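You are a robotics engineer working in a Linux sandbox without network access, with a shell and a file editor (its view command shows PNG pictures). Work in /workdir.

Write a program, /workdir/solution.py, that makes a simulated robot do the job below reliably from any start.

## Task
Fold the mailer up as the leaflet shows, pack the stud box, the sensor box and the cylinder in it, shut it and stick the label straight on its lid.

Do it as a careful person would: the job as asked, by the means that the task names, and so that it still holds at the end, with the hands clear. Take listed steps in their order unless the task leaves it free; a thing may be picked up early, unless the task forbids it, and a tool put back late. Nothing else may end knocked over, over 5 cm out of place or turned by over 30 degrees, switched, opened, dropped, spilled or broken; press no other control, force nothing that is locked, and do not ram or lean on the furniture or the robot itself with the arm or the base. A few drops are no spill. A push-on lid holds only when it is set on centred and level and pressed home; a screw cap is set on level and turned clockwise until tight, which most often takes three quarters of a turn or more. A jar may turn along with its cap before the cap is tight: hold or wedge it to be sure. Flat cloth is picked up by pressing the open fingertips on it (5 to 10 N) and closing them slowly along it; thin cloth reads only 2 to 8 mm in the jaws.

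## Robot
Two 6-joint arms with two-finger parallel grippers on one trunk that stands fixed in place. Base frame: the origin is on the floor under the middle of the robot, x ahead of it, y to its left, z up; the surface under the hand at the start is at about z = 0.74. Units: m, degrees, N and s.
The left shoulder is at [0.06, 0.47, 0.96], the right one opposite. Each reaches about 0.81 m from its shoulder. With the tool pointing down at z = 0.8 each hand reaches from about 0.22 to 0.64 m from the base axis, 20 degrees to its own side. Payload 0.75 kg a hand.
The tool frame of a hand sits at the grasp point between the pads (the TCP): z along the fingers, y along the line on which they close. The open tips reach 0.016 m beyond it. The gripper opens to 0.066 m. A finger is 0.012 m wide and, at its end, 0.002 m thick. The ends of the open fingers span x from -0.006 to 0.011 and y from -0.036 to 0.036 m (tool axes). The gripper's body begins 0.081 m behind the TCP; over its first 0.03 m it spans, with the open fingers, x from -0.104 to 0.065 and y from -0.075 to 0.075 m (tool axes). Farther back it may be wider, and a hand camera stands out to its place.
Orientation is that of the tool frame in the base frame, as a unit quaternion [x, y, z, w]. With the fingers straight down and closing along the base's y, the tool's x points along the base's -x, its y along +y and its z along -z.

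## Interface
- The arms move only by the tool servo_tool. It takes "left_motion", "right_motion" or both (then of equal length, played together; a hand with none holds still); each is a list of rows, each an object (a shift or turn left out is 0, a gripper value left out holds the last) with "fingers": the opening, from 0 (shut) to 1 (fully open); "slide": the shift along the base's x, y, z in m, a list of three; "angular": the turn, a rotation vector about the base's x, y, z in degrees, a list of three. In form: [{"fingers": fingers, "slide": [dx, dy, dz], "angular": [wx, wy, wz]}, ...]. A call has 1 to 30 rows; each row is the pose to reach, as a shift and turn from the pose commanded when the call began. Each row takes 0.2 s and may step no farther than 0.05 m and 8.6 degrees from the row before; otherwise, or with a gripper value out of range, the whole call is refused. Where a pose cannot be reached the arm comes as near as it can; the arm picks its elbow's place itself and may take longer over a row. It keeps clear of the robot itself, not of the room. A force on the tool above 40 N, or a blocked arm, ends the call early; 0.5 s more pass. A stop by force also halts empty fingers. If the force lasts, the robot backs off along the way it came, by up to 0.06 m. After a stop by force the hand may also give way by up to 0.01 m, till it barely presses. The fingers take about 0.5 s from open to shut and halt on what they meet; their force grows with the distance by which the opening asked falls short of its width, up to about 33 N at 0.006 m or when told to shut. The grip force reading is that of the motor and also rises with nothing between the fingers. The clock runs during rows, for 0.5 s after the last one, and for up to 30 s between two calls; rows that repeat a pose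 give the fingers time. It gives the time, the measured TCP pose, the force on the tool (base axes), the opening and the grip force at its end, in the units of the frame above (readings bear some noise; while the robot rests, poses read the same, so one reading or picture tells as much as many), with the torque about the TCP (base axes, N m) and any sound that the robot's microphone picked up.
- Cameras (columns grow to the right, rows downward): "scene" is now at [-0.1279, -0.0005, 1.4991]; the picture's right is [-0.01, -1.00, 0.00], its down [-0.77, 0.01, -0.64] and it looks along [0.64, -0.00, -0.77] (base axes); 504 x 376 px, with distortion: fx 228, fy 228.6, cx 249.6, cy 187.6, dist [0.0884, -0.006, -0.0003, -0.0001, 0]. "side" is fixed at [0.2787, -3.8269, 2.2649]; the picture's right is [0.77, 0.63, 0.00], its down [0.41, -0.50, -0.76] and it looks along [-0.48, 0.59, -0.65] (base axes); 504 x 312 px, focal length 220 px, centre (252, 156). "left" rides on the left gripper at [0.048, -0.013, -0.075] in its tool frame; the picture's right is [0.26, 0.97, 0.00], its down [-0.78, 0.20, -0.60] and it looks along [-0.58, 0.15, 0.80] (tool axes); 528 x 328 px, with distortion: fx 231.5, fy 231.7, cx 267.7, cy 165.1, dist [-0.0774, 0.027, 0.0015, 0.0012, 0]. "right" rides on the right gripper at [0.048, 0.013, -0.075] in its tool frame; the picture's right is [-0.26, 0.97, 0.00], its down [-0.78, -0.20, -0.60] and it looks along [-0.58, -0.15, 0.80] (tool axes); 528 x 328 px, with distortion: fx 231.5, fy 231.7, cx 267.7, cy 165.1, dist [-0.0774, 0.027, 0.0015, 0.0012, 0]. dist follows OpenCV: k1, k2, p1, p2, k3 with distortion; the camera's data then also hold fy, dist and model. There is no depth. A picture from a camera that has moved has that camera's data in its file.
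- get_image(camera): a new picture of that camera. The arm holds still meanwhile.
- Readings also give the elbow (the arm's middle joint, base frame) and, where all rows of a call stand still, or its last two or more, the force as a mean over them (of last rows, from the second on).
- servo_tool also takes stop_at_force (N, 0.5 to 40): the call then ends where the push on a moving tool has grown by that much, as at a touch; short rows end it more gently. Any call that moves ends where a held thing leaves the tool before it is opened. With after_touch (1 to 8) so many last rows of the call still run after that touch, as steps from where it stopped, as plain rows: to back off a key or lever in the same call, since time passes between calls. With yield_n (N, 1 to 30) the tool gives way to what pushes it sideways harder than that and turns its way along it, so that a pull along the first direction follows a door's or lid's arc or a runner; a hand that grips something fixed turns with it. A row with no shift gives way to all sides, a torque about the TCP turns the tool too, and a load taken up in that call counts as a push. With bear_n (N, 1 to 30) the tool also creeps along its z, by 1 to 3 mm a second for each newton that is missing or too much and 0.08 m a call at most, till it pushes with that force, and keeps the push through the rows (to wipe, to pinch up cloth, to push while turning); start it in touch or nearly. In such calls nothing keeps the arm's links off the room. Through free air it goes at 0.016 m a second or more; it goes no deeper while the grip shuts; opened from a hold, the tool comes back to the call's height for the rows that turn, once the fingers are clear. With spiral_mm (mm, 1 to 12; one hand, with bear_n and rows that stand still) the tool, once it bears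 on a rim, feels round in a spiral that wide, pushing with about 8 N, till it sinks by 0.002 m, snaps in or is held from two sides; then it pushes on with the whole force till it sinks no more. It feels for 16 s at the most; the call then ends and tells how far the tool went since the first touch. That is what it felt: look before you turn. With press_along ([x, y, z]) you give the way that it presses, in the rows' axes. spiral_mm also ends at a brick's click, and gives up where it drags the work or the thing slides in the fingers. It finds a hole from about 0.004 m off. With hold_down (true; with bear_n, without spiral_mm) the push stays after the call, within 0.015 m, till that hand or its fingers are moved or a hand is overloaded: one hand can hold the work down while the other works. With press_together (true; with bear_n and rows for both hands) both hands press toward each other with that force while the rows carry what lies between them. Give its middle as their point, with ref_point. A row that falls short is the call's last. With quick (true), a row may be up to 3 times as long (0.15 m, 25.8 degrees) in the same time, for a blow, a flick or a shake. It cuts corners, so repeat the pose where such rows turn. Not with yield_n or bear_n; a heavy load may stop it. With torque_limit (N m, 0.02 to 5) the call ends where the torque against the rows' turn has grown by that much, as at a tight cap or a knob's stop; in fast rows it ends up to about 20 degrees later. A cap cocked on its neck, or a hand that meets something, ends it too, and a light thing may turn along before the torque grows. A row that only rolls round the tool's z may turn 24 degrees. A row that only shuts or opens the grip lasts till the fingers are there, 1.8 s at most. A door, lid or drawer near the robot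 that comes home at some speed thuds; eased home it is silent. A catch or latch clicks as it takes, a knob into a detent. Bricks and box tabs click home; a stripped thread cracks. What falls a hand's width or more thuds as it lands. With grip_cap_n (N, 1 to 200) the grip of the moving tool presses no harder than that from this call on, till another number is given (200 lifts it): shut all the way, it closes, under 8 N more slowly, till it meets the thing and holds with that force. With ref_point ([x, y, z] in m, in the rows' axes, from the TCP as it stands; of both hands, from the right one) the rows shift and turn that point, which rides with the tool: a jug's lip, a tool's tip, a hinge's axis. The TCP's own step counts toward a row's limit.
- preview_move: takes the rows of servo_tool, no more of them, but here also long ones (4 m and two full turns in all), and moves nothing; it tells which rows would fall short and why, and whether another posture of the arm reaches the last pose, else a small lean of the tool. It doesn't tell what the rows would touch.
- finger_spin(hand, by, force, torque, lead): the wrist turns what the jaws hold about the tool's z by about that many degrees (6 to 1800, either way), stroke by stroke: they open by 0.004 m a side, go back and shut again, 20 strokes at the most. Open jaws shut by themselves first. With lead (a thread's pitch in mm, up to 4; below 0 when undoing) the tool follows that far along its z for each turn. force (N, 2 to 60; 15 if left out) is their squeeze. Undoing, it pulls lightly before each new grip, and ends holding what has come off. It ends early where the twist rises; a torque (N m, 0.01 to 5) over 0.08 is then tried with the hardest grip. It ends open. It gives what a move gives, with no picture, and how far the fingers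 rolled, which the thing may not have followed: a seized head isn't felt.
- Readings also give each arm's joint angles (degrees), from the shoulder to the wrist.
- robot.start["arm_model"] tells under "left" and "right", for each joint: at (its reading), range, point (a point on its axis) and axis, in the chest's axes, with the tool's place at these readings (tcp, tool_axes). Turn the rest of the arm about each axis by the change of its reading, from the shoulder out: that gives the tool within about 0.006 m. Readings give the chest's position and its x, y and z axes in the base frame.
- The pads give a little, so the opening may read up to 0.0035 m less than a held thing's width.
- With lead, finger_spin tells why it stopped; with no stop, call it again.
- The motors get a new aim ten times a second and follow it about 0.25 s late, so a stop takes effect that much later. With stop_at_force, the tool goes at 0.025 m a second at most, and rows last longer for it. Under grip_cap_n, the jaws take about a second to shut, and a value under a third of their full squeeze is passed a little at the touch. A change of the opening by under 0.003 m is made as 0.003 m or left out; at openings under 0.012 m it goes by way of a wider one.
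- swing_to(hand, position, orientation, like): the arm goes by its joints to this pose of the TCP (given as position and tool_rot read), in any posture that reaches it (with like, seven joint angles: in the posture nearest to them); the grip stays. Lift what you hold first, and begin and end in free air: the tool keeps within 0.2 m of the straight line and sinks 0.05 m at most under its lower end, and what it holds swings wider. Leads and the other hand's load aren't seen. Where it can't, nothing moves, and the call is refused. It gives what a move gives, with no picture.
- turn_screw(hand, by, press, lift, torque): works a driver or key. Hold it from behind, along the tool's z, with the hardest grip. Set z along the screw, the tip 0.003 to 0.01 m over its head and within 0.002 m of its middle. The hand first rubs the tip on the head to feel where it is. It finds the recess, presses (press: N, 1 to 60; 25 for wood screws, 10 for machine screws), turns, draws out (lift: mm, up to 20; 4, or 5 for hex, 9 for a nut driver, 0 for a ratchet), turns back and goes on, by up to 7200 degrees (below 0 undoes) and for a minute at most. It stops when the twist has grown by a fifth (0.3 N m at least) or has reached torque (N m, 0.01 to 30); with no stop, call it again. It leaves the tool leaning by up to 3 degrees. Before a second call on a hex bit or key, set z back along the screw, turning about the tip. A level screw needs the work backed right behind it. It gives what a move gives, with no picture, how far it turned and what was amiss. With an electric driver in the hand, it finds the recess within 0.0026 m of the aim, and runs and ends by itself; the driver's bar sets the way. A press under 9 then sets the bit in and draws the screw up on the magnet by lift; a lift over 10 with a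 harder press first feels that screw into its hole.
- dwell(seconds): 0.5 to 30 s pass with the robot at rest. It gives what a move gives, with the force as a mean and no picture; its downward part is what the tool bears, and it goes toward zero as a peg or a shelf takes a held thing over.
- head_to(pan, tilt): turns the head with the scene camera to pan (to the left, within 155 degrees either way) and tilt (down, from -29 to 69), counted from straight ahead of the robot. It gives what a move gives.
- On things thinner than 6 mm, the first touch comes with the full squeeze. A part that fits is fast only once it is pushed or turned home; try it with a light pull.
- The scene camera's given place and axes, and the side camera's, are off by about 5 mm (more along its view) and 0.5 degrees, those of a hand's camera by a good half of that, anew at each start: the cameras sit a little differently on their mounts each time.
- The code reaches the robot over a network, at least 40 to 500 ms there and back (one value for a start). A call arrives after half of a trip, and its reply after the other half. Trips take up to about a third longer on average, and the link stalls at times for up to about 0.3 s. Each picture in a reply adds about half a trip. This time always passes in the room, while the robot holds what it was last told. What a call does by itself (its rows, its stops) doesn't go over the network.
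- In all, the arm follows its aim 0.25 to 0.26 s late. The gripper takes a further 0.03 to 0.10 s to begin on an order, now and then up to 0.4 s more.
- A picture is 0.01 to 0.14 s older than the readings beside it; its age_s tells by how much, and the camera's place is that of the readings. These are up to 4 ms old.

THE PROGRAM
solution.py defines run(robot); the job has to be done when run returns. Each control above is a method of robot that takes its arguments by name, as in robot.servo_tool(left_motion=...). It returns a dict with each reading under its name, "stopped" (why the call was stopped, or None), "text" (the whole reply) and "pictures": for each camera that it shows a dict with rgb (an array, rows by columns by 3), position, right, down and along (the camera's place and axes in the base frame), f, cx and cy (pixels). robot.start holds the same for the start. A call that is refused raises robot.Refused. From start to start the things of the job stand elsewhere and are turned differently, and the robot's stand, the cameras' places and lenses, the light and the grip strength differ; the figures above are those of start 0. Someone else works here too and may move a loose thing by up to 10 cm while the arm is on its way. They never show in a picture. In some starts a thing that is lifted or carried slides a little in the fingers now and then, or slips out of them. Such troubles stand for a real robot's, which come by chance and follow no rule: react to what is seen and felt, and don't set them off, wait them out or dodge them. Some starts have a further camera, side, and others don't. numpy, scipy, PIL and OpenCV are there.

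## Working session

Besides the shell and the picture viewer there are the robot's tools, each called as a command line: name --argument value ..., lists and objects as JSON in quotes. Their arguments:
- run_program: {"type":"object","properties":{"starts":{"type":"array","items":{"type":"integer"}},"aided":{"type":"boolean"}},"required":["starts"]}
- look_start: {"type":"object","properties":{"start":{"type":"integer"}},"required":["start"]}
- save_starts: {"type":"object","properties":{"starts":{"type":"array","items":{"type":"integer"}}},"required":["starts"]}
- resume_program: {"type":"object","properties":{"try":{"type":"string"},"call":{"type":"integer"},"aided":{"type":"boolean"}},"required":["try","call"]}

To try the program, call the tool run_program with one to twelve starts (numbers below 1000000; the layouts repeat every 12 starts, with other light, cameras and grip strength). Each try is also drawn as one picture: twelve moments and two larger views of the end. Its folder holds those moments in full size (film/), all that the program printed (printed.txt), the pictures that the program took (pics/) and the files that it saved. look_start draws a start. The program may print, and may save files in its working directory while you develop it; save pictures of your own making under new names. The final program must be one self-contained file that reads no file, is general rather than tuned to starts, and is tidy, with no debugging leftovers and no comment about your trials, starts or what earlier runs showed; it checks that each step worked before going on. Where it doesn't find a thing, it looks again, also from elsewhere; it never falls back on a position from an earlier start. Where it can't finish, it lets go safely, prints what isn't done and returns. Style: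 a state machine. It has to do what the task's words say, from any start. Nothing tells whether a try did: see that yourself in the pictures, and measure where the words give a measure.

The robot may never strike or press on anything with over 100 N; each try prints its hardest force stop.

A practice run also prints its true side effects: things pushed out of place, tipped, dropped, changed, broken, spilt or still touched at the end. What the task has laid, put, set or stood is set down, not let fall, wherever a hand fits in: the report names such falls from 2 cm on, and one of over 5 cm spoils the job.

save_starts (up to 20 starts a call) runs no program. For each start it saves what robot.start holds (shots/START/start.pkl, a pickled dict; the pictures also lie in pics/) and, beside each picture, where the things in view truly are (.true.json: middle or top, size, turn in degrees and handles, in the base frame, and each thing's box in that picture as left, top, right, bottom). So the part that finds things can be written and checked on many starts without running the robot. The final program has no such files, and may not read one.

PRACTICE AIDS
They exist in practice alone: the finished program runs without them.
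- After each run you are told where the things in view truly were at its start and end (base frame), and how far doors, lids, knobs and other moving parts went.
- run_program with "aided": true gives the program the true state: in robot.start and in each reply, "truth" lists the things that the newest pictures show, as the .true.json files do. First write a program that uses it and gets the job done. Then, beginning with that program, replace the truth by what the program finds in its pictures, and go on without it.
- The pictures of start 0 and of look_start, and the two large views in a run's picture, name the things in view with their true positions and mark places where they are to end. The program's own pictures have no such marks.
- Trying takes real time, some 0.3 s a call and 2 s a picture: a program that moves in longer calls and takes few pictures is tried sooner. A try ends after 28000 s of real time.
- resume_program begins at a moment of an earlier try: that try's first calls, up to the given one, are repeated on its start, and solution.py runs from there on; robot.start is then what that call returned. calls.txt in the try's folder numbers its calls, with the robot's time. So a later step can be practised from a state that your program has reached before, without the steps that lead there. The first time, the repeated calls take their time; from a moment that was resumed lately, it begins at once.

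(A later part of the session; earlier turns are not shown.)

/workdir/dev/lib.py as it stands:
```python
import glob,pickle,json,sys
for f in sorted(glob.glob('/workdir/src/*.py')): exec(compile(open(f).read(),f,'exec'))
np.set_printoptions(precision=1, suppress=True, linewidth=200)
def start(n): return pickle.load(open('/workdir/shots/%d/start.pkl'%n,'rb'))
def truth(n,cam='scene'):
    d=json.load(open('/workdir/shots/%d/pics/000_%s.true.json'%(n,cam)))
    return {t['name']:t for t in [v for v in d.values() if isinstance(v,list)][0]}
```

```bash
cd /workdir && cat src/45_eyes.py; cat dev/dry.py; cat dev/harness.py; cat dev/a1.py; cat build.sh dev/r.sh dev/lg.sh
```

```text
# ---------------------------------------------------------------- keeping track of the things

class Eyes:
    """Takes pictures and brings the bench's beliefs up to date."""

    def __init__(self, hands, bench):
        self.hands, self.bench = hands, bench
        self.balances, self.scene_error = {}, np.zeros(6)

    def shoot(self, name):
        picture = self.hands.robot.get_image(camera=name)['pictures'][name]
        if name not in self.balances:
            self.balances[name] = View(picture, self.hands.arms, name).bench_balance()
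        view = View(picture, self.hands.arms, name, self.balances[name])
        if name == 'scene':
            view.camera = nudged(view.given, self.scene_error)
        return view

    def posed(self, place):
        return mailer_frames(place, self.bench.folds)

    def find_blank(self, views):
        """Seeks the mailer all over the bench. Gives its place, or None."""
        share, place = MAILER.seek(self.posed, Place(0.36, 0.08, 0), views, (180, 240), 8, np.arange(-72, 73, 4))
        return MAILER.refine(self.posed, place, views, (10, 6, 4, 3)) if share > 0.35 else None

    def calibrate(self, views):
        """Finds the errors of the arms and cameras from many views of the mailer at rest."""
        arms, place = self.hands.arms, self.bench.mailer.place
        mounts = {side: fit_mount([view for view in views if view.name == side]) for side in SIDES}
        for rough in (True, False):
            sightings = []
            for view in views:
                (c, R), weights, match = fit_camera(view, self.posed(place), rough)
                sightings += [(view, (place.local(c), place.R.T @ R), weights)] * (match > 25)
            if min(sum(view.name == side for view, _, _ in sightings) for side in SIDES) < 3:
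                raise Trouble('the hand cameras do not see the mailer')
            cals, self.scene_error, place = fit_errors(arms, self.scene_error, sightings, place, mounts)
            for side in SIDES:
                arms[side].cal = cals[side].copy()
            for view in views:
                view.camera = view.arm.camera(view.q) if view.arm else nudged(view.given, self.scene_error)
        self.bench.mailer.place = place

    def see_mailer(self, changed):
        """Finds the mailer's place and folds; `changed` gives the former angles of folds that should just have changed."""
        bench, views = self.bench, [self.shoot(name) for name in ('scene', *SIDES)]
        colours = [view.colour('card') for view in views]

        def match(place, folds):
            frames = mailer_frames(place, folds)
            return sum(MAILER.match(frames, view, colour) for view, colour in zip(views, colours))

        guesses, before, hoped = [], {**bench.folds, **changed}, dict(bench.folds)
        for folds in (hoped, before) if hoped != before else (hoped,):
            pose = functools.partial(mailer_frames, folds=folds)
            found = MAILER.seek(pose, bench.mailer.place, views[:1], (120, 120), 6, np.arange(-40, 41, 4))[1]
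            for place, trust in ((bench.mailer.place, 12), (found, 0)):
                place = MAILER.refine(pose, place, views, (8, 5, 3))
                guesses.append((match(place, folds) + trust, place, folds))
        _, place, folds = max(guesses, key=lambda guess: guess[0])

        def doubt(name, angle):
            return min(abs(angle - hoped[name]), abs(angle - before[name]) + 8) / 12

        for steps in (np.arange(-45, 46, 5), np.arange(-18, 19, 3)):
            for name in [name for name in PANELS if name in changed and 'top' not in name]:
                tried = [{**folds, name: folds[name] + step} for step in steps]
                if name == 'back':
                    tried += [{**option, 'lid': folds['lid'] - step} for option, step in zip(tried, steps)]
                folds = max(tried, key=lambda option: match(place, option) - doubt(name, option[name]))
        loose = [name for name in PANELS if name in changed or abs(folds[name]) > 4 and name not in bench.locked]

        def unpack(x):
            return place.shifted(*x[:3]), {**folds, **dict(zip(loose, x[3:]))}

        x = MAILER.fit(lambda x: mailer_frames(*unpack(x)), [0, 0, 0] + [folds[name] for name in loose],
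                       [0.005, 0.005, 3] + [8 if name in changed else 3 for name in loose], views, (7, 4, 3, 2))[0]
        place, folds = unpack(x)
        if match(place, folds) < 25:
            raise Trouble('the mailer is not to be seen')
        bench.mailer.place = place
        bench.folds.update(folds)

    def find_item(self, name, views, around=None):
        """Seeks an item near a place, or all over the bench. Gives its place, or None."""
        shape, others = ITEM_SHAPES[name], self.bench.blocks(without=[name, 'bench', 'deck', *PANELS])
        views = [view.without(others.values()) for view in views]
        if not around:
            around = shape.seek(shape.at, Place(0.42, 0.26, 0), views, (216, 344), 8, np.arange(-90, 90, 15))[1]
        share, place, view = max(((*shape.seek(shape.at, around, [view], (24, 24), 4, np.arange(-24, 25, 6)), view)
                                  for view in views), key=lambda found: found[0])
        return shape.refine(shape.at, place, [view], (6, 4, 2, 2)) if share > 0.3 else None

    def find_held(self, name, side, grip):
        """How far (mm) an item has slid along itself and upward in a hand; `grip` is its own pose in the tool frame."""
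        shape, view = ITEM_SHAPES[name], self.shoot(side)
        p, R = view.arm.pose()

        def frames(x):
            axes = R @ grip[1] @ rot('y', x[2])
            return axes @ shape.turns, p + R @ (grip[0] + grip[1] @ [x[0], x[3], x[1]] * MM) + shape.middles * MM @ axes.T

        colour = cv2.morphologyEx(view.colour(shape.colour), cv2.MORPH_CLOSE, np.ones((31, 31)))
        rough = max(itertools.product(range(-16, 17, 4), (-8, -4, 0), [0], [0]),
                    key=lambda x: shape.match(frames(x), view, colour) - 0.2 * np.hypot(*x[:2]))
        return shape.fit(frames, np.array(rough, float), [5, 3, 3, 1], [view], (5, 3, 2), play=[1e-4] * 6)[0][:2]

    def find_label(self, views, around=Place(0.42, -0.30, 0, FEEDER_HEIGHT * MM), reach=200, rise=0.0):
        """Seeks the label at the height of a place and within reach of it. Gives its place, or None."""
        views = [view.without([self.bench.blocks()['leaflet']]) for view in views] if reach > 30 else views
        share, place = LABEL_SHAPE.seek(LABEL_SHAPE.at, around, views, (reach, reach), 4, np.linspace(-1, 1, 25) * min(reach, 60))
        found = share > (0.55 if reach > 30 else 0.4)
        return LABEL_SHAPE.refine(LABEL_SHAPE.at, place, views, (6, 4, 2, 2), rise) if found else None

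    def find_held_label(self, views, around, grip):
        """Seeks the label as it droops from fingers at a point over a place. Gives the place under it, or None."""
        level = unit(grip * [1, 1, 0])

        def frames(place, droop=17, roll=0):
            turn = spin(np.radians(droop) * np.cross(level, [0, 0, 1]) + np.radians(roll) * level)
            return (place.R @ turn)[None], place.world(grip - turn @ (grip * [1, 1, 0]))[None]

        share, place = LABEL_SHAPE.seek(frames, around, views, (24, 24), 4, np.arange(-24, 25, 2))
        x = LABEL_SHAPE.fit(lambda x: frames(place.shifted(*x[:4]), *x[4:]), np.array([0, 0, 0, 0, 17.0, 0]),
                            [0.01, 0.01, 5, 0.002, 4, 4], views, (8, 6, 4, 2))[0]
        return place.shifted(*x[:3]) if share > 0.3 else None
"""dry run of the states: reach, deck and hand-hand gaps, with no robot"""
exec(open('/workdir/dev/lib.py').read())
import traceback,collections
class R:
    def __init__(s,n): s.start=start(n)
class Eyes:
    def __init__(s,h,b): s.h,s.b=h,b
    def shoot(s,n): return None
    def calibrate(s,v): pass
    def see_mailer(s,c): pass
    def posed(s,p): pass
    def find_blank(s,v): t=CTX['truth']['mailer']; return Place(*t['centre'][:2],t['yaw']+90)
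    def find_label(s,v,around=None,reach=0,*a): return None if reach==8 else around or Place(*LABELS[CTX['n']%12],.075)
    def find_held_label(s,v,a,g): return a
    def find_held(s,*a): return 0,0
    def find_item(s,n,v,around=None):
        if around: return around
        t=next(truth(k,c)[n] for k in range(CTX['n']%12,32,12) for c in('scene','left','right') if n in truth(k,c)); return Place(*t['centre'][:2],wrap(t['yaw'],180))
MAILER.refine=lambda f,p,*a:p
R.Refused=KeyboardInterrupt
WARN=collections.defaultdict(list); CTX={}
def who(): return '.'.join([f.name for f in traceback.extract_stack()[:-2] if f.name not in('play','stay','<lambda>','go','move','shift','trace','sweep','travel','travel_to')][-2:])
def width():
    for f in traceback.walk_stack(None):
        if f[0].f_code.co_name=='take_item': return ITEMS[f[0].f_locals['name']][1]*MM
        if f[0].f_code.co_name=='take_label': return 0.0005
    return .005
def fplay(self,plans,fingers=None,loads=None,**o):
    b=CTX['job'].bench; B=b.blocks(['bench','label',*PANELS,*ITEMS]); n=max(map(len,plans.values())); S={}
    for h in SIDES:
        a=self[h]; plan=np.array(plans.get(h,[a.q])); plan=plan[(np.arange(n)*len(plan))//n]
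        if fingers and h in fingers: a.width=max(np.atleast_1d(fingers[h])[-1],width())
        S[h]=a.spheres(plan,a.width)
        if h in plans:
            g=gaps(*S[h],B).min((0,1))
            for k,x in zip(B,g):
                if x<.006: WARN[(who(),h,k)].append(x*1000)
            m=np.degrees(np.minimum(plan-a.limits[:,0],a.limits[:,1]-plan).min(0)); 
            if m.min()<8: WARN[(who(),h,'joint%d'%m.argmin())].append(m.min())
            if np.degrees(plan[:,2].min())<30: WARN[(who(),h,'elbow')].append(np.degrees(plan[:,2].min()))
            if np.degrees(np.abs(plan[:,4]).min())<10: WARN[(who(),h,'wrist0')].append(np.degrees(np.abs(plan[:,4]).min()))
            a.q=a.goal=plan[-1].copy()
    g=(np.linalg.norm(S['left'][0][:,:,None]-S['right'][0][:,None],axis=-1)-S['left'][1][:,None]-S['right'][1]).min()
    if g<.012: WARN[(who(),'both','gap')].append(g*1000)
    self.clicks+=1; CTX['t']+=.2*n+1
def fallows(self,side,qs):
    P=Place(0,0,0); return gaps(*self[side].spheres(np.array(qs)-self[side].cal[:6],.026),dict(a=block(P,((-300,142),(-900,900),(0,160))),b=block(P,((0,168),(-550,-390),(0,160))))).min()>0
Hands.allows=fallows; Hands.play=fplay; Hands.dwell=lambda s,t:None
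def make(n,rng,at):
    job=Job(R(n)); CTX.update(job=job,t=0,n=n,truth=truth(n))
    for h in SIDES:
        a=job.hands[h]; a.cal[:6]=np.radians(rng.uniform(-1,1,6)*[1,1,1,4,4,4]); a.q=a.goal=a.reach(*rest_pose(h))
    job.bench.feeder=job.bench.label.place=Place(*LABELS[n%12],.075)
    job.mailer.place=at(job).shifted(*rng.uniform(-1,1,3)*[.008,.016,4]); return job
def lab(n):
    for k in range(n,32,12):
        for c in('scene','right'):
            t=truth(k,c).get('label')
            if t: return (*t['centre'][:2],wrap(t['yaw']+90))
LABELS=[lab(n) for n in range(12)]
def dry(states,at,folds={},N=24,pre=None):
    WARN.clear(); fails=collections.Counter()
    for i in range(N):
        job=make(i%12,np.random.default_rng(i),at); job.folds.update(folds)
        if pre: pre(job,i)
        try:
            for s in states: getattr(job,s)()
        except Trouble as e:
            fails[(' '.join('%s:%d'%(f.name,f.lineno) for f in traceback.extract_tb(e.__traceback__)[1:4]),str(e)[:28])]+=1
    print(states,'t=%.0f'%CTX['t'])
    for k,v in fails.items(): print('  FAIL',v,k)
    for k,v in WARN.items(): print('  ',*k,'n=%d min %.0f'%(len(v),min(v)))
ENDS=dict(back=72,lid=-48,front=78)
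if __name__=='__main__':
    A=sys.argv[1:]
    if 'b' in A: dry(['back_wall'],lambda j:j.station(.315,.06))
    if 'f' in A: dry(['front_wall'],lambda j:j.station(.405,.06),dict(back=72,lid=-48))
    if 's' in A: dry(['right_ears','left_side','left_lock','right_side','right_lock'],lambda j:j.station(.405,.06),ENDS)
    BOX={**ENDS,'back':90,'front':90,**{s+' '+p:90 for s in SIDES for p in('outer','top','inner','front ear','back ear')}}
    if 'c' in A: dry(['flap','wings','shut','label'],lambda j:Place(.355,.08,0),BOX)
    if 'all' in A:
        Hands.settle=lambda *a,**k:None
        for n in map(int,A[1:]):
            job=make(n,np.random.default_rng(n),lambda j:Place(0,0,0)); job.mailer.place=None; state='survey'; P=[]
            while state!='done': P.append(state); state=job.step(state)
            print(n,len(P),'t=%.0f'%CTX['t'])
        for k,v in WARN.items():
            if min(v)<0: print('  ',*k,'n=%d min %.0f'%(len(v),min(v)))


# ================= development harness
import pickle, os, sys, time, traceback
np.set_printoptions(precision=1, suppress=True, linewidth=200)
TRUE={'back wall':'back','front wall':'front','lid':'lid','tuck flap':'flap','outer wall':'outer','wall top':'top','inner wall':'inner','lid wing':'wing'}
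def short(n): return ''.join(w[0] for w in n.split()).capitalize() if ' ' in n else n[:2]
LOG=[None]
def log(*a):
    if LOG[0] is None: LOG[0]=open('log.txt','w')
    LOG[0].write(' '.join(map(str,a))+'\n'); LOG[0].flush()
class Spy:
    def __init__(s,robot,n=0): s.r=robot; s.start=robot.start; s.Refused=robot.Refused; s.n=n; s.truth={}; s.fresh={}; s.note(robot.start); s.t=0
    def note(s,r):
        if 'truth' in r:
            s.fresh={t['name']:dict(t,n=s.n) for t in r['truth']}; s.truth.update(s.fresh)
        s.t=r.get('time_s',getattr(s,'t',0))
    def __getattr__(s,k):
        f=getattr(s.r,k)
        def g(**kw):
            s.n+=1; r=f(**kw); s.note(r)
            if k=='get_image': c=kw['camera']; PICS.append((c,{k:(np.asarray(v,np.uint8) if k=='rgb' else v) for k,v in r['pictures'][c].items()},{h:(a.q,a.width) for h,a in JOB[0].hands.arms.items()}))
            if 'text' in r:
                for l in r['text'].split('\n'):
                    if not l.startswith(('left_','right_','chest','head','time','taken','truth')) and 'allow a turn' not in l and 'would fall short' not in l: log('   [%d] %s'%(s.n,l[:170]))
            return r
        return g
OFF=[0,0]
def tplace(t,turn=0): return Place(t['centre'][0]+OFF[0],t['centre'][1]+OFF[1],wrap(t['yaw']+turn))
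def tc(t): return np.array(t['centre'])+[*OFF,0]
def tfolds(truth):
    o={}
    for n,t in truth.items():
        if 'now' in t and n.startswith('mailer '):
            n=n[7:]; p=''
            if n.startswith(('left','right')): p,n=n.split(' ',1); p+=' '
            o[p+TRUE.get(n,n)]=t['now']
    return o
LAST={}
def tell(job,tag=''):
    H=job.hands; spy=H.robot; place=job.mailer.place; s=''
    if place is None: return log(spy.n,tag)
    m=spy.fresh.get('mailer')
    if m: s='m(%.0f,%.0f,%.0f,a%.0f,t%.0f)'%(*place.local(tc(m)),wrap(m['yaw']+90-place.angle),m['tilt'])
    f=tfolds(spy.truth); ch={k:v for k,v in f.items() if abs(v-LAST.get(k,0))>=2}; LAST.update(ch)
    log('%d %s'%(spy.n,tag),s,' '.join('%s=%.0f'%(short(k),v) for k,v in sorted(ch.items())),'|',
          ' '.join('%s(%.0f,%.0f,%.0f)e(%.0f,%.0f,%.0f)f(%.0f,%.0f,%.0f)w%.0f'%(h[0],*place.local(H[h].tip()),*(H[h].miss()@place.R*1000),*(H[h].force@place.R),H[h].width*1000) for h in MOVED))
MOVED=[]
PICS=[]
def dump(job,tag,extra=None):
    b=job.bench; spy=job.hands.robot
    P=lambda p:p and (p.x,p.y,p.angle,p.rise)
    pickle.dump(dict(tag=tag,n=spy.n,views=list(PICS),truth=dict(spy.truth),mailer=P(b.mailer.place),folds=dict(b.folds),label=P(b.label.place),locked=set(b.locked),
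        items={k:P(v.place) for k,v in b.items.items()},arms={h:(a.q,a.cal,a.width,a.load) for h,a in job.hands.arms.items()},extra=extra,bal=job.eyes.balances,se=job.eyes.scene_error),open('see_%04d.pkl'%spy.n,'wb')); PICS.clear()
def spy_eyes(job):
    spy=job.hands.robot; E=job.eyes
    def vs(p,name,turn=0):
        t=spy.truth.get(name)
        if not p or not t: return '%s'%p
        return '%s true(%.0f,%.0f,%.0f,a%.1f,t%.0f)%s'%(p,*p.local(tc(t)),wrap(t['yaw']+turn-p.angle,180),t['tilt'],'' if t.get('n',0)>spy.n-8 else ' stale')
    def hook(name,after):
        f=getattr(E,name)
        def g(*a,**k):
            r=f(*a,**k); after(r,*a,**k); return r
        setattr(E,name,g)
    def cal(r,views):
        p=job.mailer.place
        if 'mailer' in spy.truth: t=spy.truth['mailer']; OFF[:]=p.x-t['centre'][0],p.y-t['centre'][1]
        log('  cal',vs(p,'mailer',90),'off',np.array(OFF)*1000,*[np.degrees(job.hands[h].cal[:6]) for h in SIDES]); dump(job,'cal')
    def item(r,name,views,*a,**k):
        log('  item',spy.n,name,len(views),vs(r,name))
        if PICS: dump(job,'item',name)
    def label(r,views,*a,**k):
        log('  label',spy.n,[v.name for v in views],vs(r,'label',90),r and '%.0f'%(r.rise*1000)); dump(job,'label')
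    hook('calibrate',cal); hook('find_item',item); hook('find_label',label)
    hook('find_held_label',lambda r,v,a,g:(log('  heldlabel',spy.n,r and a.relative(r),vs(a,'label',90)),dump(job,'heldlabel',((a.x,a.y,a.angle,a.rise),g))))
    hook('find_blank',lambda r,v:log('  blank',vs(r,'mailer',90)))
    hook('find_held',lambda r,n,s,g:(log('  held',n,r),dump(job,'helditem',(n,g))))
    see=E.see_mailer
    def see_mailer(changed):
        b=job.bench; before=(b.mailer.place,dict(b.folds))
        try: see(changed)
        finally:
            after=(b.mailer.place,dict(b.folds)); b.mailer.place=before[0]; b.folds.update(before[1]); dump(job,'mailer',changed); b.mailer.place=after[0]; b.folds.update(after[1])
        tf=tfolds({k:v for k,v in spy.truth.items() if v.get('n',0)>=spy.n-4}); f=dict(b.folds); MOVED[:]=[]
        for s in SIDES:
            if s+' top' in tf and s+' inner' in tf: tf[s+' inner']+=tf[s+' top']-f[s+' top']; tf[s+' top']=f[s+' top']
        tell(job,'SEE %s '%b.mailer.place+' '.join('%s%s:%.0f'%('!'*bool(abs(f[n]-tf.get(n,f[n]))>8),short(n),f[n])+('/%.0f'%tf[n] if abs(f[n]-tf.get(n,f[n]))>3 else '') for n in f if n in changed and (len(changed)<9 or abs(f[n])>5) or abs(f[n]-tf.get(n,f[n]))>8)+' ;')
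    E.see_mailer=see_mailer
def freeze(o):
    if isinstance(o,(Place,Thing,Arm,Bench,LabelGrasp)): return ('@',type(o).__name__,freeze(vars(o)))
    if isinstance(o,dict): return {k:freeze(v) for k,v in o.items()}
    if isinstance(o,(list,tuple)): return type(o)(freeze(v) for v in o)
    return o
def thaw(o):
    if isinstance(o,tuple) and len(o)==3 and isinstance(o[0],str) and o[0]=='@':
        x=object.__new__(globals()[o[1]]); vars(x).update(thaw(o[2])); return x
    if isinstance(o,dict): return {k:thaw(v) for k,v in o.items()}
    if isinstance(o,(list,tuple)): return type(o)(thaw(v) for v in o)
    return o
def save(job,state):
    keep={k:v for k,v in vars(job).items() if k not in('hands','bench','eyes','mailer','folds','left','right','both')}
    eyes={k:v for k,v in vars(job.eyes).items() if k in('balances','scene_error')}
    pickle.dump(freeze(dict(state=state,n=job.hands.robot.n,arms=job.hands.arms,bench=job.bench,keep=keep,eyes=eyes,clicks=job.hands.clicks,off=OFF,truth=job.hands.robot.truth,sig=sig(job.hands.reply))),open('ck_%04d.pkl'%job.hands.robot.n,'wb'))
def sig(r): return tuple(r['left_position'])+tuple(r['right_position'])
JOB=[None]
def make(robot):
    """a job, from the checkpoint that matches the moment if there is one"""
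    import glob
    job=JOB[0]=Job(Spy(robot)); state='survey'
    if robot.start.get('time_s',1)>0.5 and RESUME:
        fs=['/workdir/runs/%s/ck_%04d.pkl'%r for r in RESUME]
        for f in [min(fs,key=lambda f:np.abs(np.subtract(pickle.load(open(f,'rb'))['sig'],sig(robot.start))).sum())]:
            log('resumed',f); d=thaw(pickle.load(open(f,'rb'))); state=d['state']; job.hands.robot.n=d['n']; job.hands.clicks=d['clicks']; OFF[:]=d.get('off',[0,0])
            job.hands.robot.truth={**d['truth'],**job.hands.robot.truth}
            for h in SIDES: vars(job.hands[h]).update(vars(d['arms'][h]))
            b=d['bench']; job.mailer.place=b.mailer.place; job.folds.update(b.folds)
            vars(job.bench).update({k:v for k,v in vars(b).items() if k not in('mailer','folds')}); vars(job).update(d['keep']); vars(job.eyes).update(d['eyes']); job.visits=collections.Counter(job.visits); job.troubles=collections.Counter()
    spy_eyes(job)
    play=Hands.play
    def played(self,plans,*a,**k):
        MOVED[:]=list(plans); who=[f.name for f in traceback.extract_stack()[:-1] if f.name not in('play','played','stay','<lambda>','go','move','shift')][-2:]
        w=''
        if job.mailer.place:
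            B=job.bench.blocks(['bench','label',*PANELS])
            for h,plan in plans.items():
                g=gaps(*self[h].spheres(plan,self[h].width),B).min((0,1))
                w+=''.join(' !%s:%s %.0f'%(h[0],n,x*1000) for n,x in zip(B,g) if x<-.004 and not (n in ITEMS and ('item' in ''.join(who) or 'room' in ''.join(who) or 'pack' in ''.join(who))))
        try: play(self,plans,*a,**k)
        finally:
            if self.stops: MOVED[:]=SIDES
            if w or 'settle' not in who: tell(job,'.'.join(who)+w)
    Hands.play=played
    return job,state
RESUME=None
def drive(job,state,stop='done',begin=None,most=6):
    global print
    state=begin or state; path=[]; t0=time.time(); real=print; spy=job.hands.robot
    def print(*a):
        real('@%d'%spy.n,*[str(x)[:110] for x in a]); log('TROUBLE',*a)
        if sys.exc_info()[0]: log(' '.join('%s:%d'%(f.name,f.lineno) for f in traceback.extract_tb(sys.exc_info()[2])))
    try:
        while state not in('done',stop):
            save(job,state); log('=== %s call %d t=%.0f'%(state,spy.n,spy.t)); path.append('%s@%d'%(state,spy.n))
            if sum(job.troubles.values())>most: raise Trouble('enough')
            state=job.step(state)
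        save(job,state); path.append('%s@%d'%(state,spy.n))
    except Exception as e:
        log(traceback.format_exc()); path.append('FAIL@%d %r'%(spy.n,e))
        for c in ('scene','left','right'): spy.get_image(camera=c)
    real(' '.join(path[-3:]),'t=%.0f real=%.0f'%(spy.t,time.time()-t0))
def run(robot):
    drive(*make(robot))
#!/bin/bash
cd /workdir; cat src/*.py dev/harness.py "$1" > solution.py && python3 -c "import ast;ast.parse(open('solution.py').read())"
#!/bin/bash
# r.sh "drive args" try:call ...   builds solution.py for resuming
cd /workdir; A=$1; shift; echo -n "RESUME=[" > dev/a0.py; for r in "$@"; do echo -n "('${r%:*}',${r#*:})," >> dev/a0.py; done; echo "]" >> dev/a0.py
echo -e "def run(robot):\n    drive(*make(robot)$A)" >> dev/a0.py; ./build.sh dev/a0.py
#!/bin/bash
# lg.sh try from-call [to-call]
awk -v a=$2 -v b=${3:-9999} '{n=$1+0; if($1=="===")n=$(NF-1)+0; if(n>0)c=n; if(c>=a&&c<=b)print}' /workdir/runs/$1/log.txt | grep -v '^  File\|^    [a-z~^]\|^Traceback\|^ *[~^]*$' | sed 's/travel.travel_to/T/; s/(0,0,[12],a-\?0,t0)//' | cut -c1-${W:-150}
```

```bash
cd /workdir && time timeout 560 python3 dev/dry.py all 0 1 4 7 2>&1 | tail -40
```

```text
0 26 t=856
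1 27 t=865
4 25 t=844
7 25 t=836
   step.take_label right right base n=3 min -10
   pack.set_aside left left base n=1 min -1
real	0m46.265s
user	0m46.165s
sys	0m0.167s
```

```bash
cd /workdir && ./build.sh dev/a1.py && echo ok
```

```text
ok
```

run_program --starts '[132,133,134,135,136,137,138,139,140,141,142,143]' --aided true

```text
start 132: the program ran to its end; ended at 796 s after 480 calls; force stops 2, the hardest at 40 N; side effects: spares box left side is still touched; spares box left inner is still touched; picture: runs/093_start132/film.png
truly, at the start (base frame, m): mailer middle [0.329, 0.059, 0.741], turned -108.0 degrees; stud box middle [0.405, 0.331, 0.749], turned 165.0 degrees; mailer inside top [0.333, 0.058, 0.743], turned -108.0 degrees; sensor box middle [0.588, 0.24, 0.748], turned -63.0 degrees; cylinder middle [0.439, 0.439, 0.748], turned 104.0 degrees; label middle [0.444, -0.253, 0.815], turned -125.0 degrees; mailer right outer wall middle [0.289, -0.064, 0.741], turned to -0.0 degrees (shut 90.0, open 0.0); mailer right wall top middle [0.278, -0.098, 0.741], turned to 0.0 degrees (shut 90.0, open 0.0); mailer right front ear middle [0.209, -0.028, 0.741], turned to -0.0 degrees (shut 90.0, open 0.0); mailer right back ear middle [0.374, -0.082, 0.741], turned to 0.0 degrees (shut 90.0, open 0.0); mailer right inner wall middle [0.267, -0.13, 0.741], turned to 0.0 degrees (shut 90.0, open 0.0); mailer front wall middle [0.246, 0.086, 0.741], turned to 0.0 degrees (shut 90.0, open 0.0); mailer back wall middle [0.413, 0.032, 0.741], turned to -0.0 degrees (shut 90.0, open 0.0); mailer right lid wing middle [0.461, -0.1, 0.741], turned to 0.0 degrees (shut 90.0, open 0.0); mailer lid middle [0.495, 0.005, 0.741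], turned to -0.0 degrees (shut 90.0, open 0.0); mailer left outer wall middle [0.369, 0.183, 0.741], turned to -0.0 degrees (shut 90.0, open 0.0)
truly, at the end (base frame, m): mailer middle [0.36, 0.096, 0.742], turned -92.0 degrees; stud box middle [0.347, 0.395, 0.749], turned 165.0 degrees; mailer inside top [0.364, 0.096, 0.744], turned -92.0 degrees; sensor box middle [0.545, 0.312, 0.748], turned -63.0 degrees; cylinder middle [0.439, 0.439, 0.748], turned 104.0 degrees; mailer left wall top middle [0.363, 0.191, 0.806], turned to 91.8 degrees (shut 90.0, open 0.0); mailer left inner wall middle [0.363, 0.188, 0.775], turned to 88.6 degrees (shut 90.0, open 0.0); mailer left outer wall middle [0.363, 0.194, 0.774], turned to 89.6 degrees (shut 90.0, open 0.0); mailer left front ear middle [0.331, 0.192, 0.773], turned to 89.5 degrees (shut 90.0, open 0.0); mailer left back ear middle [0.395, 0.19, 0.773], turned to 89.5 degrees (shut 90.0, open 0.0); mailer right wall top middle [0.357, 0.001, 0.805], turned to 86.1 degrees (shut 90.0, open 0.0); mailer right inner wall middle [0.357, 0.005, 0.774], turned to 93.2 degrees (shut 90.0, open 0.0); mailer right outer wall middle [0.357, -0.003, 0.773], turned to 89.6 degrees (shut 90.0, open 0.0); mailer back wall middle [0.417, 0.094, 0.774], turned to 89.2 degrees (shut 90.0, open 0.0); mailer lid middle [0.457, 0.092, 0.843], turned to -45.5 degrees (shut 90.0, open 0.0); mailer right lid wing middle [0.454, -0.018, 0.842], turned to -1.1 degrees (shut 90.0, open 0.0)
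truly, parts that move: mailer right outer wall turns from 90 (shut) to 0 (open) degrees: -0 at the start, -0 to 90.4 on the way, 89.6 at the end; mailer right wall top turns from 90 (shut) to 0 (open) degrees: 0 at the start, -0.6 to 99.3 on the way, 86.1 at the end; mailer right front ear turns from 90 (shut) to 0 (open) degrees: -0 at the start, -37.8 to 148.6 on the way, 85.4 at the end; mailer right back ear turns from 90 (shut) to 0 (open) degrees: 0 at the start, -27.3 to 140.3 on the way, 84.2 at the end; mailer right inner wall turns from 90 (shut) to 0 (open) degrees: 0 at the start, 0 to 109.8 on the way, 93.2 at the end; mailer front wall turns from 90 (shut) to 0 (open) degrees: 0 at the start, 0 to 150.9 on the way, 89.3 at the end; mailer back wall turns from 90 (shut) to 0 (open) degrees: -0 at the start, -0 to 132.8 on the way, 89.2 at the end; mailer right lid wing turns from 90 (shut) to 0 (open) degrees: 0 at the start, -1.5 to 0 on the way, -1.1 at the end
@424 right lock: the right hand cannot reach [0.4 0.  0.8]
@432 pack: a move was cut short (stopped in row 2 (left hand): the force on the tool passed its limit at 40 N (the 
@442 pack: a move was cut short (out of reach)
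@457 pack: a move was cut short (stopped in row 3 (left hand): the arm was blocked (hand on the other arm); the com
@474 pack: a move was cut short (out of reach)
@476 pack: the left hand finds no free way
@479 pack: the left hand finds no free way
@480 not done: the stud box is not packed; the sensor box is not packed; the cylinder is not packed; the lid is not
pack@475 pack@478 done@480 t=796 real=1299

start 133: the program ran to its end; ended at 1346 s after 722 calls; force stops 0; side effects: none; picture: runs/093_start133/film.png
truly, at the start (base frame, m): mailer middle [0.325, 0.04, 0.741], turned -77.0 degrees; stud box middle [0.446, 0.344, 0.749], turned 151.0 degrees; mailer inside top [0.329, 0.041, 0.743], turned -77.0 degrees; sensor box middle [0.436, 0.257, 0.748], turned -176.0 degrees; cylinder middle [0.215, 0.376, 0.748], turned -56.0 degrees; label middle [0.409, -0.29, 0.815], turned -105.0 degrees; mailer left inner wall middle [0.279, 0.233, 0.741], turned to 0.0 degrees (shut 90.0, open 0.0); mailer left wall top middle [0.287, 0.2, 0.741], turned to 0.0 degrees (shut 90.0, open 0.0); mailer left back ear middle [0.382, 0.176, 0.741], turned to 0.0 degrees (shut 90.0, open 0.0); mailer left outer wall middle [0.295, 0.166, 0.741], turned to -0.0 degrees (shut 90.0, open 0.0); mailer right front ear middle [0.268, -0.097, 0.741], turned to -0.0 degrees (shut 90.0, open 0.0); mailer right outer wall middle [0.355, -0.087, 0.741], turned to -0.0 degrees (shut 90.0, open 0.0); mailer left lid wing middle [0.47, 0.187, 0.741], turned to 0.0 degrees (shut 90.0, open 0.0); mailer front wall middle [0.239, 0.019, 0.741], turned to 0.0 degrees (shut 90.0, open 0.0); mailer right wall top middle [0.363, -0.121, 0.741], turned to 0.0 degrees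 (shut 90.0, open 0.0); mailer right inner wall middle [0.37, -0.154, 0.741], turned to 0.0 degrees (shut 90.0, open 0.0)
truly, at the end (base frame, m): mailer middle [0.365, 0.069, 0.741], turned -89.0 degrees; mailer inside top [0.369, 0.069, 0.743], turned -89.0 degrees; label middle [0.407, -0.291, 0.815], turned -102.0 degrees; mailer right wall top middle [0.367, -0.026, 0.805], turned to 90.3 degrees (shut 90.0, open 0.0); mailer left wall top middle [0.363, 0.164, 0.805], turned to 89.1 degrees (shut 90.0, open 0.0); mailer right outer wall middle [0.367, -0.03, 0.773], turned to 89.6 degrees (shut 90.0, open 0.0); mailer left outer wall middle [0.363, 0.167, 0.773], turned to 89.6 degrees (shut 90.0, open 0.0); label feeder middle [0.452, -0.301, 0.777], turned -105.0 degrees; mailer right inner wall middle [0.366, -0.022, 0.773], turned to 89.1 degrees (shut 90.0, open 0.0); mailer left inner wall middle [0.363, 0.16, 0.774], turned to 90.3 degrees (shut 90.0, open 0.0); mailer left lid wing middle [0.364, 0.154, 0.779], turned to 95.3 degrees (shut 90.0, open 0.0); mailer right lid wing middle [0.367, -0.016, 0.779], turned to 96.0 degrees (shut 90.0, open 0.0); mailer lid middle [0.365, 0.069, 0.802], turned to 91.2 degrees (shut 90.0, open 0.0); mailer back wall middle [0.421, 0.07, 0.773], turned to 91.2 degrees (shut 90.0, open 0.0); mailer front wall middle [0.308, 0.068, 0.773], turned to 89.2 degrees (shut 90.0, open 0.0); leaflet middle [0.692, -0.246, 0.873], turned -95.0 degrees
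truly, parts that move: mailer left inner wall turns from 90 (shut) to 0 (open) degrees: 0 at the start, 0 to 110.2 on the way, 90.3 at the end; mailer left wall top turns from 90 (shut) to 0 (open) degrees: 0 at the start, -4.2 to 96.4 on the way, 89.1 at the end; mailer left back ear turns from 90 (shut) to 0 (open) degrees: 0 at the start, -20.8 to 142.9 on the way, 89.5 at the end; mailer left outer wall turns from 90 (shut) to 0 (open) degrees: -0 at the start, -0 to 92.3 on the way, 89.6 at the end; mailer right front ear turns from 90 (shut) to 0 (open) degrees: -0 at the start, -31.7 to 146.1 on the way, 89.5 at the end; mailer right outer wall turns from 90 (shut) to 0 (open) degrees: -0 at the start, -0.4 to 90.4 on the way, 89.6 at the end; mailer left lid wing turns from 90 (shut) to 0 (open) degrees: 0 at the start, -5 to 172 on the way, 95.3 at the end; mailer front wall turns from 90 (shut) to 0 (open) degrees: 0 at the start, 0 to 149.4 on the way, 89.2 at the end
@458 pack: a move was cut short (stopped in row 7 (left hand): the held thing left the tool; the commanded pose is 
@500 pack: a move was cut short (out of reach)
@620 take label: the fingers have met the feeder
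@642 take label: the fingers have met the feeder
@663 take label: the fingers have met the feeder
@684 take label: the fingers have met the feeder
@708 take label: the fingers have met the feeder
take label@695 take label@719 FAIL@719 Trouble('enough') t=1342 real=1926

start 134: the program ran to its end; ended at 1293 s after 690 calls; force stops 0; side effects: none; picture: runs/093_start134/film.png
truly, at the start (base frame, m): mailer middle [0.291, 0.009, 0.741], turned -95.0 degrees; stud box middle [0.233, 0.347, 0.749], turned -79.0 degrees; mailer inside top [0.295, 0.008, 0.743], turned -95.0 degrees; sensor box middle [0.373, 0.317, 0.748], turned -90.0 degrees; cylinder middle [0.52, 0.319, 0.748], turned 50.0 degrees; label middle [0.449, -0.286, 0.815], turned -99.0 degrees; mailer back wall middle [0.379, 0.0, 0.741], turned to -0.0 degrees (shut 90.0, open 0.0); mailer right back ear middle [0.366, -0.119, 0.741], turned to 0.0 degrees (shut 90.0, open 0.0); mailer right outer wall middle [0.279, -0.121, 0.741], turned to -0.0 degrees (shut 90.0, open 0.0); mailer lid middle [0.465, -0.008, 0.741], turned to -0.0 degrees (shut 90.0, open 0.0); mailer right lid wing middle [0.455, -0.117, 0.741], turned to 0.0 degrees (shut 90.0, open 0.0); mailer right wall top middle [0.276, -0.155, 0.741], turned to 0.0 degrees (shut 90.0, open 0.0); mailer left inner wall middle [0.31, 0.207, 0.741], turned to 0.0 degrees (shut 90.0, open 0.0); mailer front wall middle [0.204, 0.017, 0.741], turned to 0.0 degrees (shut 90.0, open 0.0); mailer left back ear middle [0.389, 0.12, 0.741], turned to 0.0 degrees (shut 90.0, open 0.0); mailer right inner wall middle [0.272, -0.189, 0.741], turned to 0.0 degrees (shut 90.0, open 0.0)
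truly, at the end (base frame, m): label middle [0.346, 0.071, 0.804], turned -91.0 degrees; mailer left wall top middle [0.348, 0.187, 0.804], turned to 91.2 degrees (shut 90.0, open 0.0); mailer left outer wall middle [0.348, 0.191, 0.773], turned to 89.6 degrees (shut 90.0, open 0.0); label feeder middle [0.492, -0.294, 0.777], turned -99.0 degrees; mailer left lid wing middle [0.349, 0.177, 0.779], turned to 96.2 degrees (shut 90.0, open 0.0); orange sensor plug middle [0.531, -0.573, 0.765], turned -90.0 degrees; mailer lid middle [0.346, 0.092, 0.802], turned to 91.4 degrees (shut 90.0, open 0.0); mailer front wall middle [0.289, 0.093, 0.773], turned to 89.3 degrees (shut 90.0, open 0.0); mailer back wall middle [0.402, 0.091, 0.773], turned to 91.0 degrees (shut 90.0, open 0.0)
truly, parts that move: mailer back wall turns from 90 (shut) to 0 (open) degrees: -0 at the start, -0 to 130.5 on the way, 91 at the end; mailer right back ear turns from 90 (shut) to 0 (open) degrees: 0 at the start, -21.1 to 125.3 on the way, 89.5 at the end; mailer right outer wall turns from 90 (shut) to 0 (open) degrees: -0 at the start, -0 to 90.4 on the way, 89.6 at the end; mailer lid turns from 90 (shut) to 0 (open) degrees: -0 at the start, -80 to 91.4 on the way, 91.4 at the end; mailer right lid wing turns from 90 (shut) to 0 (open) degrees: 0 at the start, -7.4 to 172 on the way, 95.2 at the end; mailer right wall top turns from 90 (shut) to 0 (open) degrees: 0 at the start, -1.8 to 99.1 on the way, 88.2 at the end; mailer left inner wall turns from 90 (shut) to 0 (open) degrees: 0 at the start, 0 to 108.2 on the way, 88.2 at the end; mailer front wall turns from 90 (shut) to 0 (open) degrees: 0 at the start, 0 to 150.6 on the way, 89.3 at the end
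press label@632 finish@678 done@690 t=1293 real=1898

start 135: the program ran to its end; ended at 1408 s after 693 calls; force stops 0; side effects: none; picture: runs/093_start135/film.png
truly, at the start (base frame, m): mailer middle [0.295, 0.027, 0.741], turned -82.0 degrees; stud box middle [0.332, 0.475, 0.749], turned 17.0 degrees; mailer inside top [0.299, 0.028, 0.743], turned -82.0 degrees; sensor box middle [0.39, 0.316, 0.748], turned 6.0 degrees; cylinder middle [0.604, 0.239, 0.748], turned -170.0 degrees; label middle [0.482, -0.27, 0.815], turned -108.0 degrees; mailer right back ear middle [0.398, -0.079, 0.741], turned to 0.0 degrees (shut 90.0, open 0.0); mailer right outer wall middle [0.314, -0.101, 0.741], turned to -0.0 degrees (shut 90.0, open 0.0); mailer right wall top middle [0.319, -0.136, 0.741], turned to 0.0 degrees (shut 90.0, open 0.0); mailer back wall middle [0.382, 0.04, 0.741], turned to -0.0 degrees (shut 90.0, open 0.0); mailer right inner wall middle [0.324, -0.17, 0.741], turned to 0.0 degrees (shut 90.0, open 0.0); mailer right lid wing middle [0.484, -0.056, 0.741], turned to 0.0 degrees (shut 90.0, open 0.0); mailer right front ear middle [0.227, -0.104, 0.741], turned to -0.0 degrees (shut 90.0, open 0.0); mailer lid middle [0.467, 0.053, 0.741], turned to -0.0 degrees (shut 90.0, open 0.0); mailer front wall middle [0.208, 0.014, 0.741], turned to 0.0 degrees (shut 90.0, open 0.0); mailer left back ear middle [0.363, 0.159, 0.741], turned to 0.0 degrees (shut 90.0, open 0.0)
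truly, at the end (base frame, m): mailer inside top [0.36, 0.086, 0.743], turned -89.0 degrees; label middle [0.354, 0.064, 0.804], turned -89.0 degrees; mailer left wall top middle [0.355, 0.181, 0.804], turned to 92.6 degrees (shut 90.0, open 0.0); mailer left outer wall middle [0.354, 0.184, 0.773], turned to 89.6 degrees (shut 90.0, open 0.0); mailer left inner wall middle [0.355, 0.177, 0.773], turned to 86.7 degrees (shut 90.0, open 0.0); mailer left lid wing middle [0.356, 0.171, 0.779], turned to 95.7 degrees (shut 90.0, open 0.0); label feeder middle [0.525, -0.283, 0.777], turned -108.0 degrees; orange sensor plug middle [0.531, -0.573, 0.765], turned -90.0 degrees; orange sensor plug middle [0.531, -0.627, 0.765], turned -90.0 degrees; mailer lid middle [0.356, 0.086, 0.802], turned to 91.5 degrees (shut 90.0, open 0.0); mailer front wall middle [0.299, 0.085, 0.773], turned to 89.4 degrees (shut 90.0, open 0.0); mailer back wall middle [0.412, 0.087, 0.773], turned to 90.9 degrees (shut 90.0, open 0.0)
truly, parts that move: mailer right back ear turns from 90 (shut) to 0 (open) degrees: 0 at the start, -22.3 to 139.6 on the way, 89.5 at the end; mailer right outer wall turns from 90 (shut) to 0 (open) degrees: -0 at the start, -0.1 to 90.4 on the way, 89.6 at the end; mailer right wall top turns from 90 (shut) to 0 (open) degrees: 0 at the start, -3 to 80.1 on the way, 79.6 at the end; mailer back wall turns from 90 (shut) to 0 (open) degrees: -0 at the start, -0 to 131.2 on the way, 90.9 at the end; mailer right inner wall turns from 90 (shut) to 0 (open) degrees: 0 at the start, -0.1 to 110.7 on the way, 99.6 at the end; mailer right lid wing turns from 90 (shut) to 0 (open) degrees: 0 at the start, -1.2 to 172 on the way, 95.8 at the end; mailer right front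 ear turns from 90 (shut) to 0 (open) degrees: -0 at the start, -37.4 to 147 on the way, 89.5 at the end; mailer lid turns from 90 (shut) to 0 (open) degrees: -0 at the start, -80.2 to 91.5 on the way, 91.5 at the end
@569 take label: the fingers have met the feeder
@591 take label: the fingers have met the feeder
press label@639 finish@681 done@693 t=1408 real=2148

start 136: the program ran to its end; ended at 1324 s after 739 calls; force stops 0; side effects: none; picture: runs/093_start136/film.png
truly, at the start (base frame, m): mailer middle [0.293, 0.146, 0.741], turned -59.0 degrees; stud box middle [0.257, 0.369, 0.749], turned -54.0 degrees; mailer inside top [0.296, 0.148, 0.743], turned -59.0 degrees; sensor box middle [0.321, 0.484, 0.748], turned 52.0 degrees; cylinder middle [0.541, 0.376, 0.748], turned -81.0 degrees; label middle [0.262, -0.262, 0.815], turned -103.0 degrees; mailer right front ear middle [0.28, -0.001, 0.741], turned to -0.0 degrees (shut 90.0, open 0.0); mailer right outer wall middle [0.359, 0.034, 0.741], turned to -0.0 degrees (shut 90.0, open 0.0); mailer right wall top middle [0.377, 0.004, 0.741], turned to 0.0 degrees (shut 90.0, open 0.0); mailer left lid wing middle [0.386, 0.33, 0.741], turned to 0.0 degrees (shut 90.0, open 0.0); mailer right inner wall middle [0.395, -0.025, 0.741], turned to 0.0 degrees (shut 90.0, open 0.0); mailer left back ear middle [0.306, 0.293, 0.741], turned to 0.0 degrees (shut 90.0, open 0.0); mailer front wall middle [0.217, 0.101, 0.741], turned to 0.0 degrees (shut 90.0, open 0.0); mailer left inner wall middle [0.191, 0.317, 0.741], turned to 0.0 degrees (shut 90.0, open 0.0); mailer left wall top middle [0.208, 0.288, 0.741], turned to 0.0 degrees (shut 90.0, open 0.0); mailer right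 back ear middle [0.428, 0.087, 0.741], turned to 0.0 degrees (shut 90.0, open 0.0)
truly, at the end (base frame, m): label middle [0.352, 0.064, 0.804], turned -91.0 degrees; label feeder middle [0.305, -0.272, 0.777], turned -104.0 degrees; mailer left wall top middle [0.355, 0.176, 0.805], turned to 81.7 degrees (shut 90.0, open 0.0); mailer left outer wall middle [0.355, 0.179, 0.773], turned to 89.6 degrees (shut 90.0, open 0.0); mailer left inner wall middle [0.355, 0.172, 0.775], turned to 97.6 degrees (shut 90.0, open 0.0); orange sensor plug middle [0.531, -0.523, 0.765], turned -90.0 degrees; orange sensor plug middle [0.531, -0.577, 0.765], turned -90.0 degrees; mailer lid middle [0.354, 0.081, 0.802], turned to 91.4 degrees (shut 90.0, open 0.0); mailer front wall middle [0.297, 0.082, 0.773], turned to 89.4 degrees (shut 90.0, open 0.0); mailer back wall middle [0.409, 0.08, 0.773], turned to 91.0 degrees (shut 90.0, open 0.0); yellow sensor lead middle [0.617, -0.55, 0.754]; orange sensor plug middle [0.531, -0.723, 0.765], turned -90.0 degrees
truly, parts that move: mailer right front ear turns from 90 (shut) to 0 (open) degrees: -0 at the start, -40.8 to 149.5 on the way, 89.5 at the end; mailer right outer wall turns from 90 (shut) to 0 (open) degrees: -0 at the start, -0.1 to 90.5 on the way, 89.6 at the end; mailer right wall top turns from 90 (shut) to 0 (open) degrees: 0 at the start, -3.2 to 89.6 on the way, 87.9 at the end; mailer left lid wing turns from 90 (shut) to 0 (open) degrees: 0 at the start, -15.5 to 172 on the way, 95.4 at the end; mailer right inner wall turns from 90 (shut) to 0 (open) degrees: 0 at the start, -0.1 to 109.5 on the way, 91.4 at the end; mailer left back ear turns from 90 (shut) to 0 (open) degrees: 0 at the start, -38.9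 to 141.5 on the way, 89.5 at the end; mailer front wall turns from 90 (shut) to 0 (open) degrees: 0 at the start, 0 to 151.6 on the way, 89.4 at the end; mailer left inner wall turns from 90 (shut) to 0 (open) degrees: 0 at the start, 0 to 110.2 on the way, 97.6 at the end
@492 pack: the cylinder is not where it was
@606 take label: the fingers have met the feeder
@632 take label: the fingers have met the feeder
press label@683 finish@729 done@739 t=1324 real=2105

start 137: the program ran to its end; ended at 1178 s after 670 calls; force stops 0; side effects: none; picture: runs/093_start137/film.png
truly, at the start (base frame, m): mailer middle [0.357, 0.131, 0.741], turned -115.0 degrees; stud box middle [0.568, 0.303, 0.749], turned 151.0 degrees; mailer inside top [0.361, 0.13, 0.743], turned -115.0 degrees; sensor box middle [0.306, 0.442, 0.748], turned 177.0 degrees; cylinder middle [0.535, 0.472, 0.748], turned -60.0 degrees; label middle [0.393, -0.263, 0.815], turned -88.0 degrees; mailer left inner wall middle [0.442, 0.312, 0.741], turned to 0.0 degrees (shut 90.0, open 0.0); mailer left wall top middle [0.427, 0.281, 0.741], turned to 0.0 degrees (shut 90.0, open 0.0); mailer left front ear middle [0.33, 0.277, 0.741], turned to -0.0 degrees (shut 90.0, open 0.0); mailer left outer wall middle [0.412, 0.249, 0.741], turned to -0.0 degrees (shut 90.0, open 0.0); mailer right wall top middle [0.287, -0.018, 0.741], turned to 0.0 degrees (shut 90.0, open 0.0); mailer right inner wall middle [0.273, -0.049, 0.741], turned to 0.0 degrees (shut 90.0, open 0.0); mailer right outer wall middle [0.302, 0.014, 0.741], turned to -0.0 degrees (shut 90.0, open 0.0); mailer right front ear middle [0.228, 0.059, 0.741], turned to -0.0 degrees (shut 90.0, open 0.0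); mailer right back ear middle [0.385, -0.014, 0.741], turned to 0.0 degrees (shut 90.0, open 0.0); mailer left back ear middle [0.487, 0.203, 0.741], turned to 0.0 degrees (shut 90.0, open 0.0)
truly, at the end (base frame, m): mailer middle [0.358, 0.077, 0.741], turned -91.0 degrees; stud box middle [0.357, 0.077, 0.752], turned 179.0 degrees; mailer inside top [0.362, 0.077, 0.743], turned -91.0 degrees; label middle [0.354, 0.055, 0.804], turned -92.0 degrees; mailer left wall top middle [0.36, 0.172, 0.805], turned to 89.2 degrees (shut 90.0, open 0.0); label feeder middle [0.438, -0.261, 0.777], turned -88.0 degrees; mailer left outer wall middle [0.36, 0.176, 0.773], turned to 89.6 degrees (shut 90.0, open 0.0); mailer left inner wall middle [0.36, 0.168, 0.774], turned to 90.1 degrees (shut 90.0, open 0.0); mailer left lid wing middle [0.361, 0.162, 0.779], turned to 95.3 degrees (shut 90.0, open 0.0); orange sensor plug middle [0.582, -0.523, 0.765], turned -90.0 degrees; mailer lid middle [0.359, 0.077, 0.802], turned to 91.5 degrees (shut 90.0, open 0.0); orange sensor plug middle [0.582, -0.577, 0.765], turned -90.0 degrees; mailer front wall middle [0.301, 0.078, 0.773], turned to 89.4 degrees (shut 90.0, open 0.0); mailer tuck flap middle [0.305, 0.078, 0.772], turned to 88.1 degrees (shut 90.0, open 0.0); orange sensor plug middle [0.582, -0.623, 0.765], turned -90.0 degrees; mailer back wall middle [0.414, 0.076, 0.773], turned to 90.9 degrees (shut 90.0, open 0.0)
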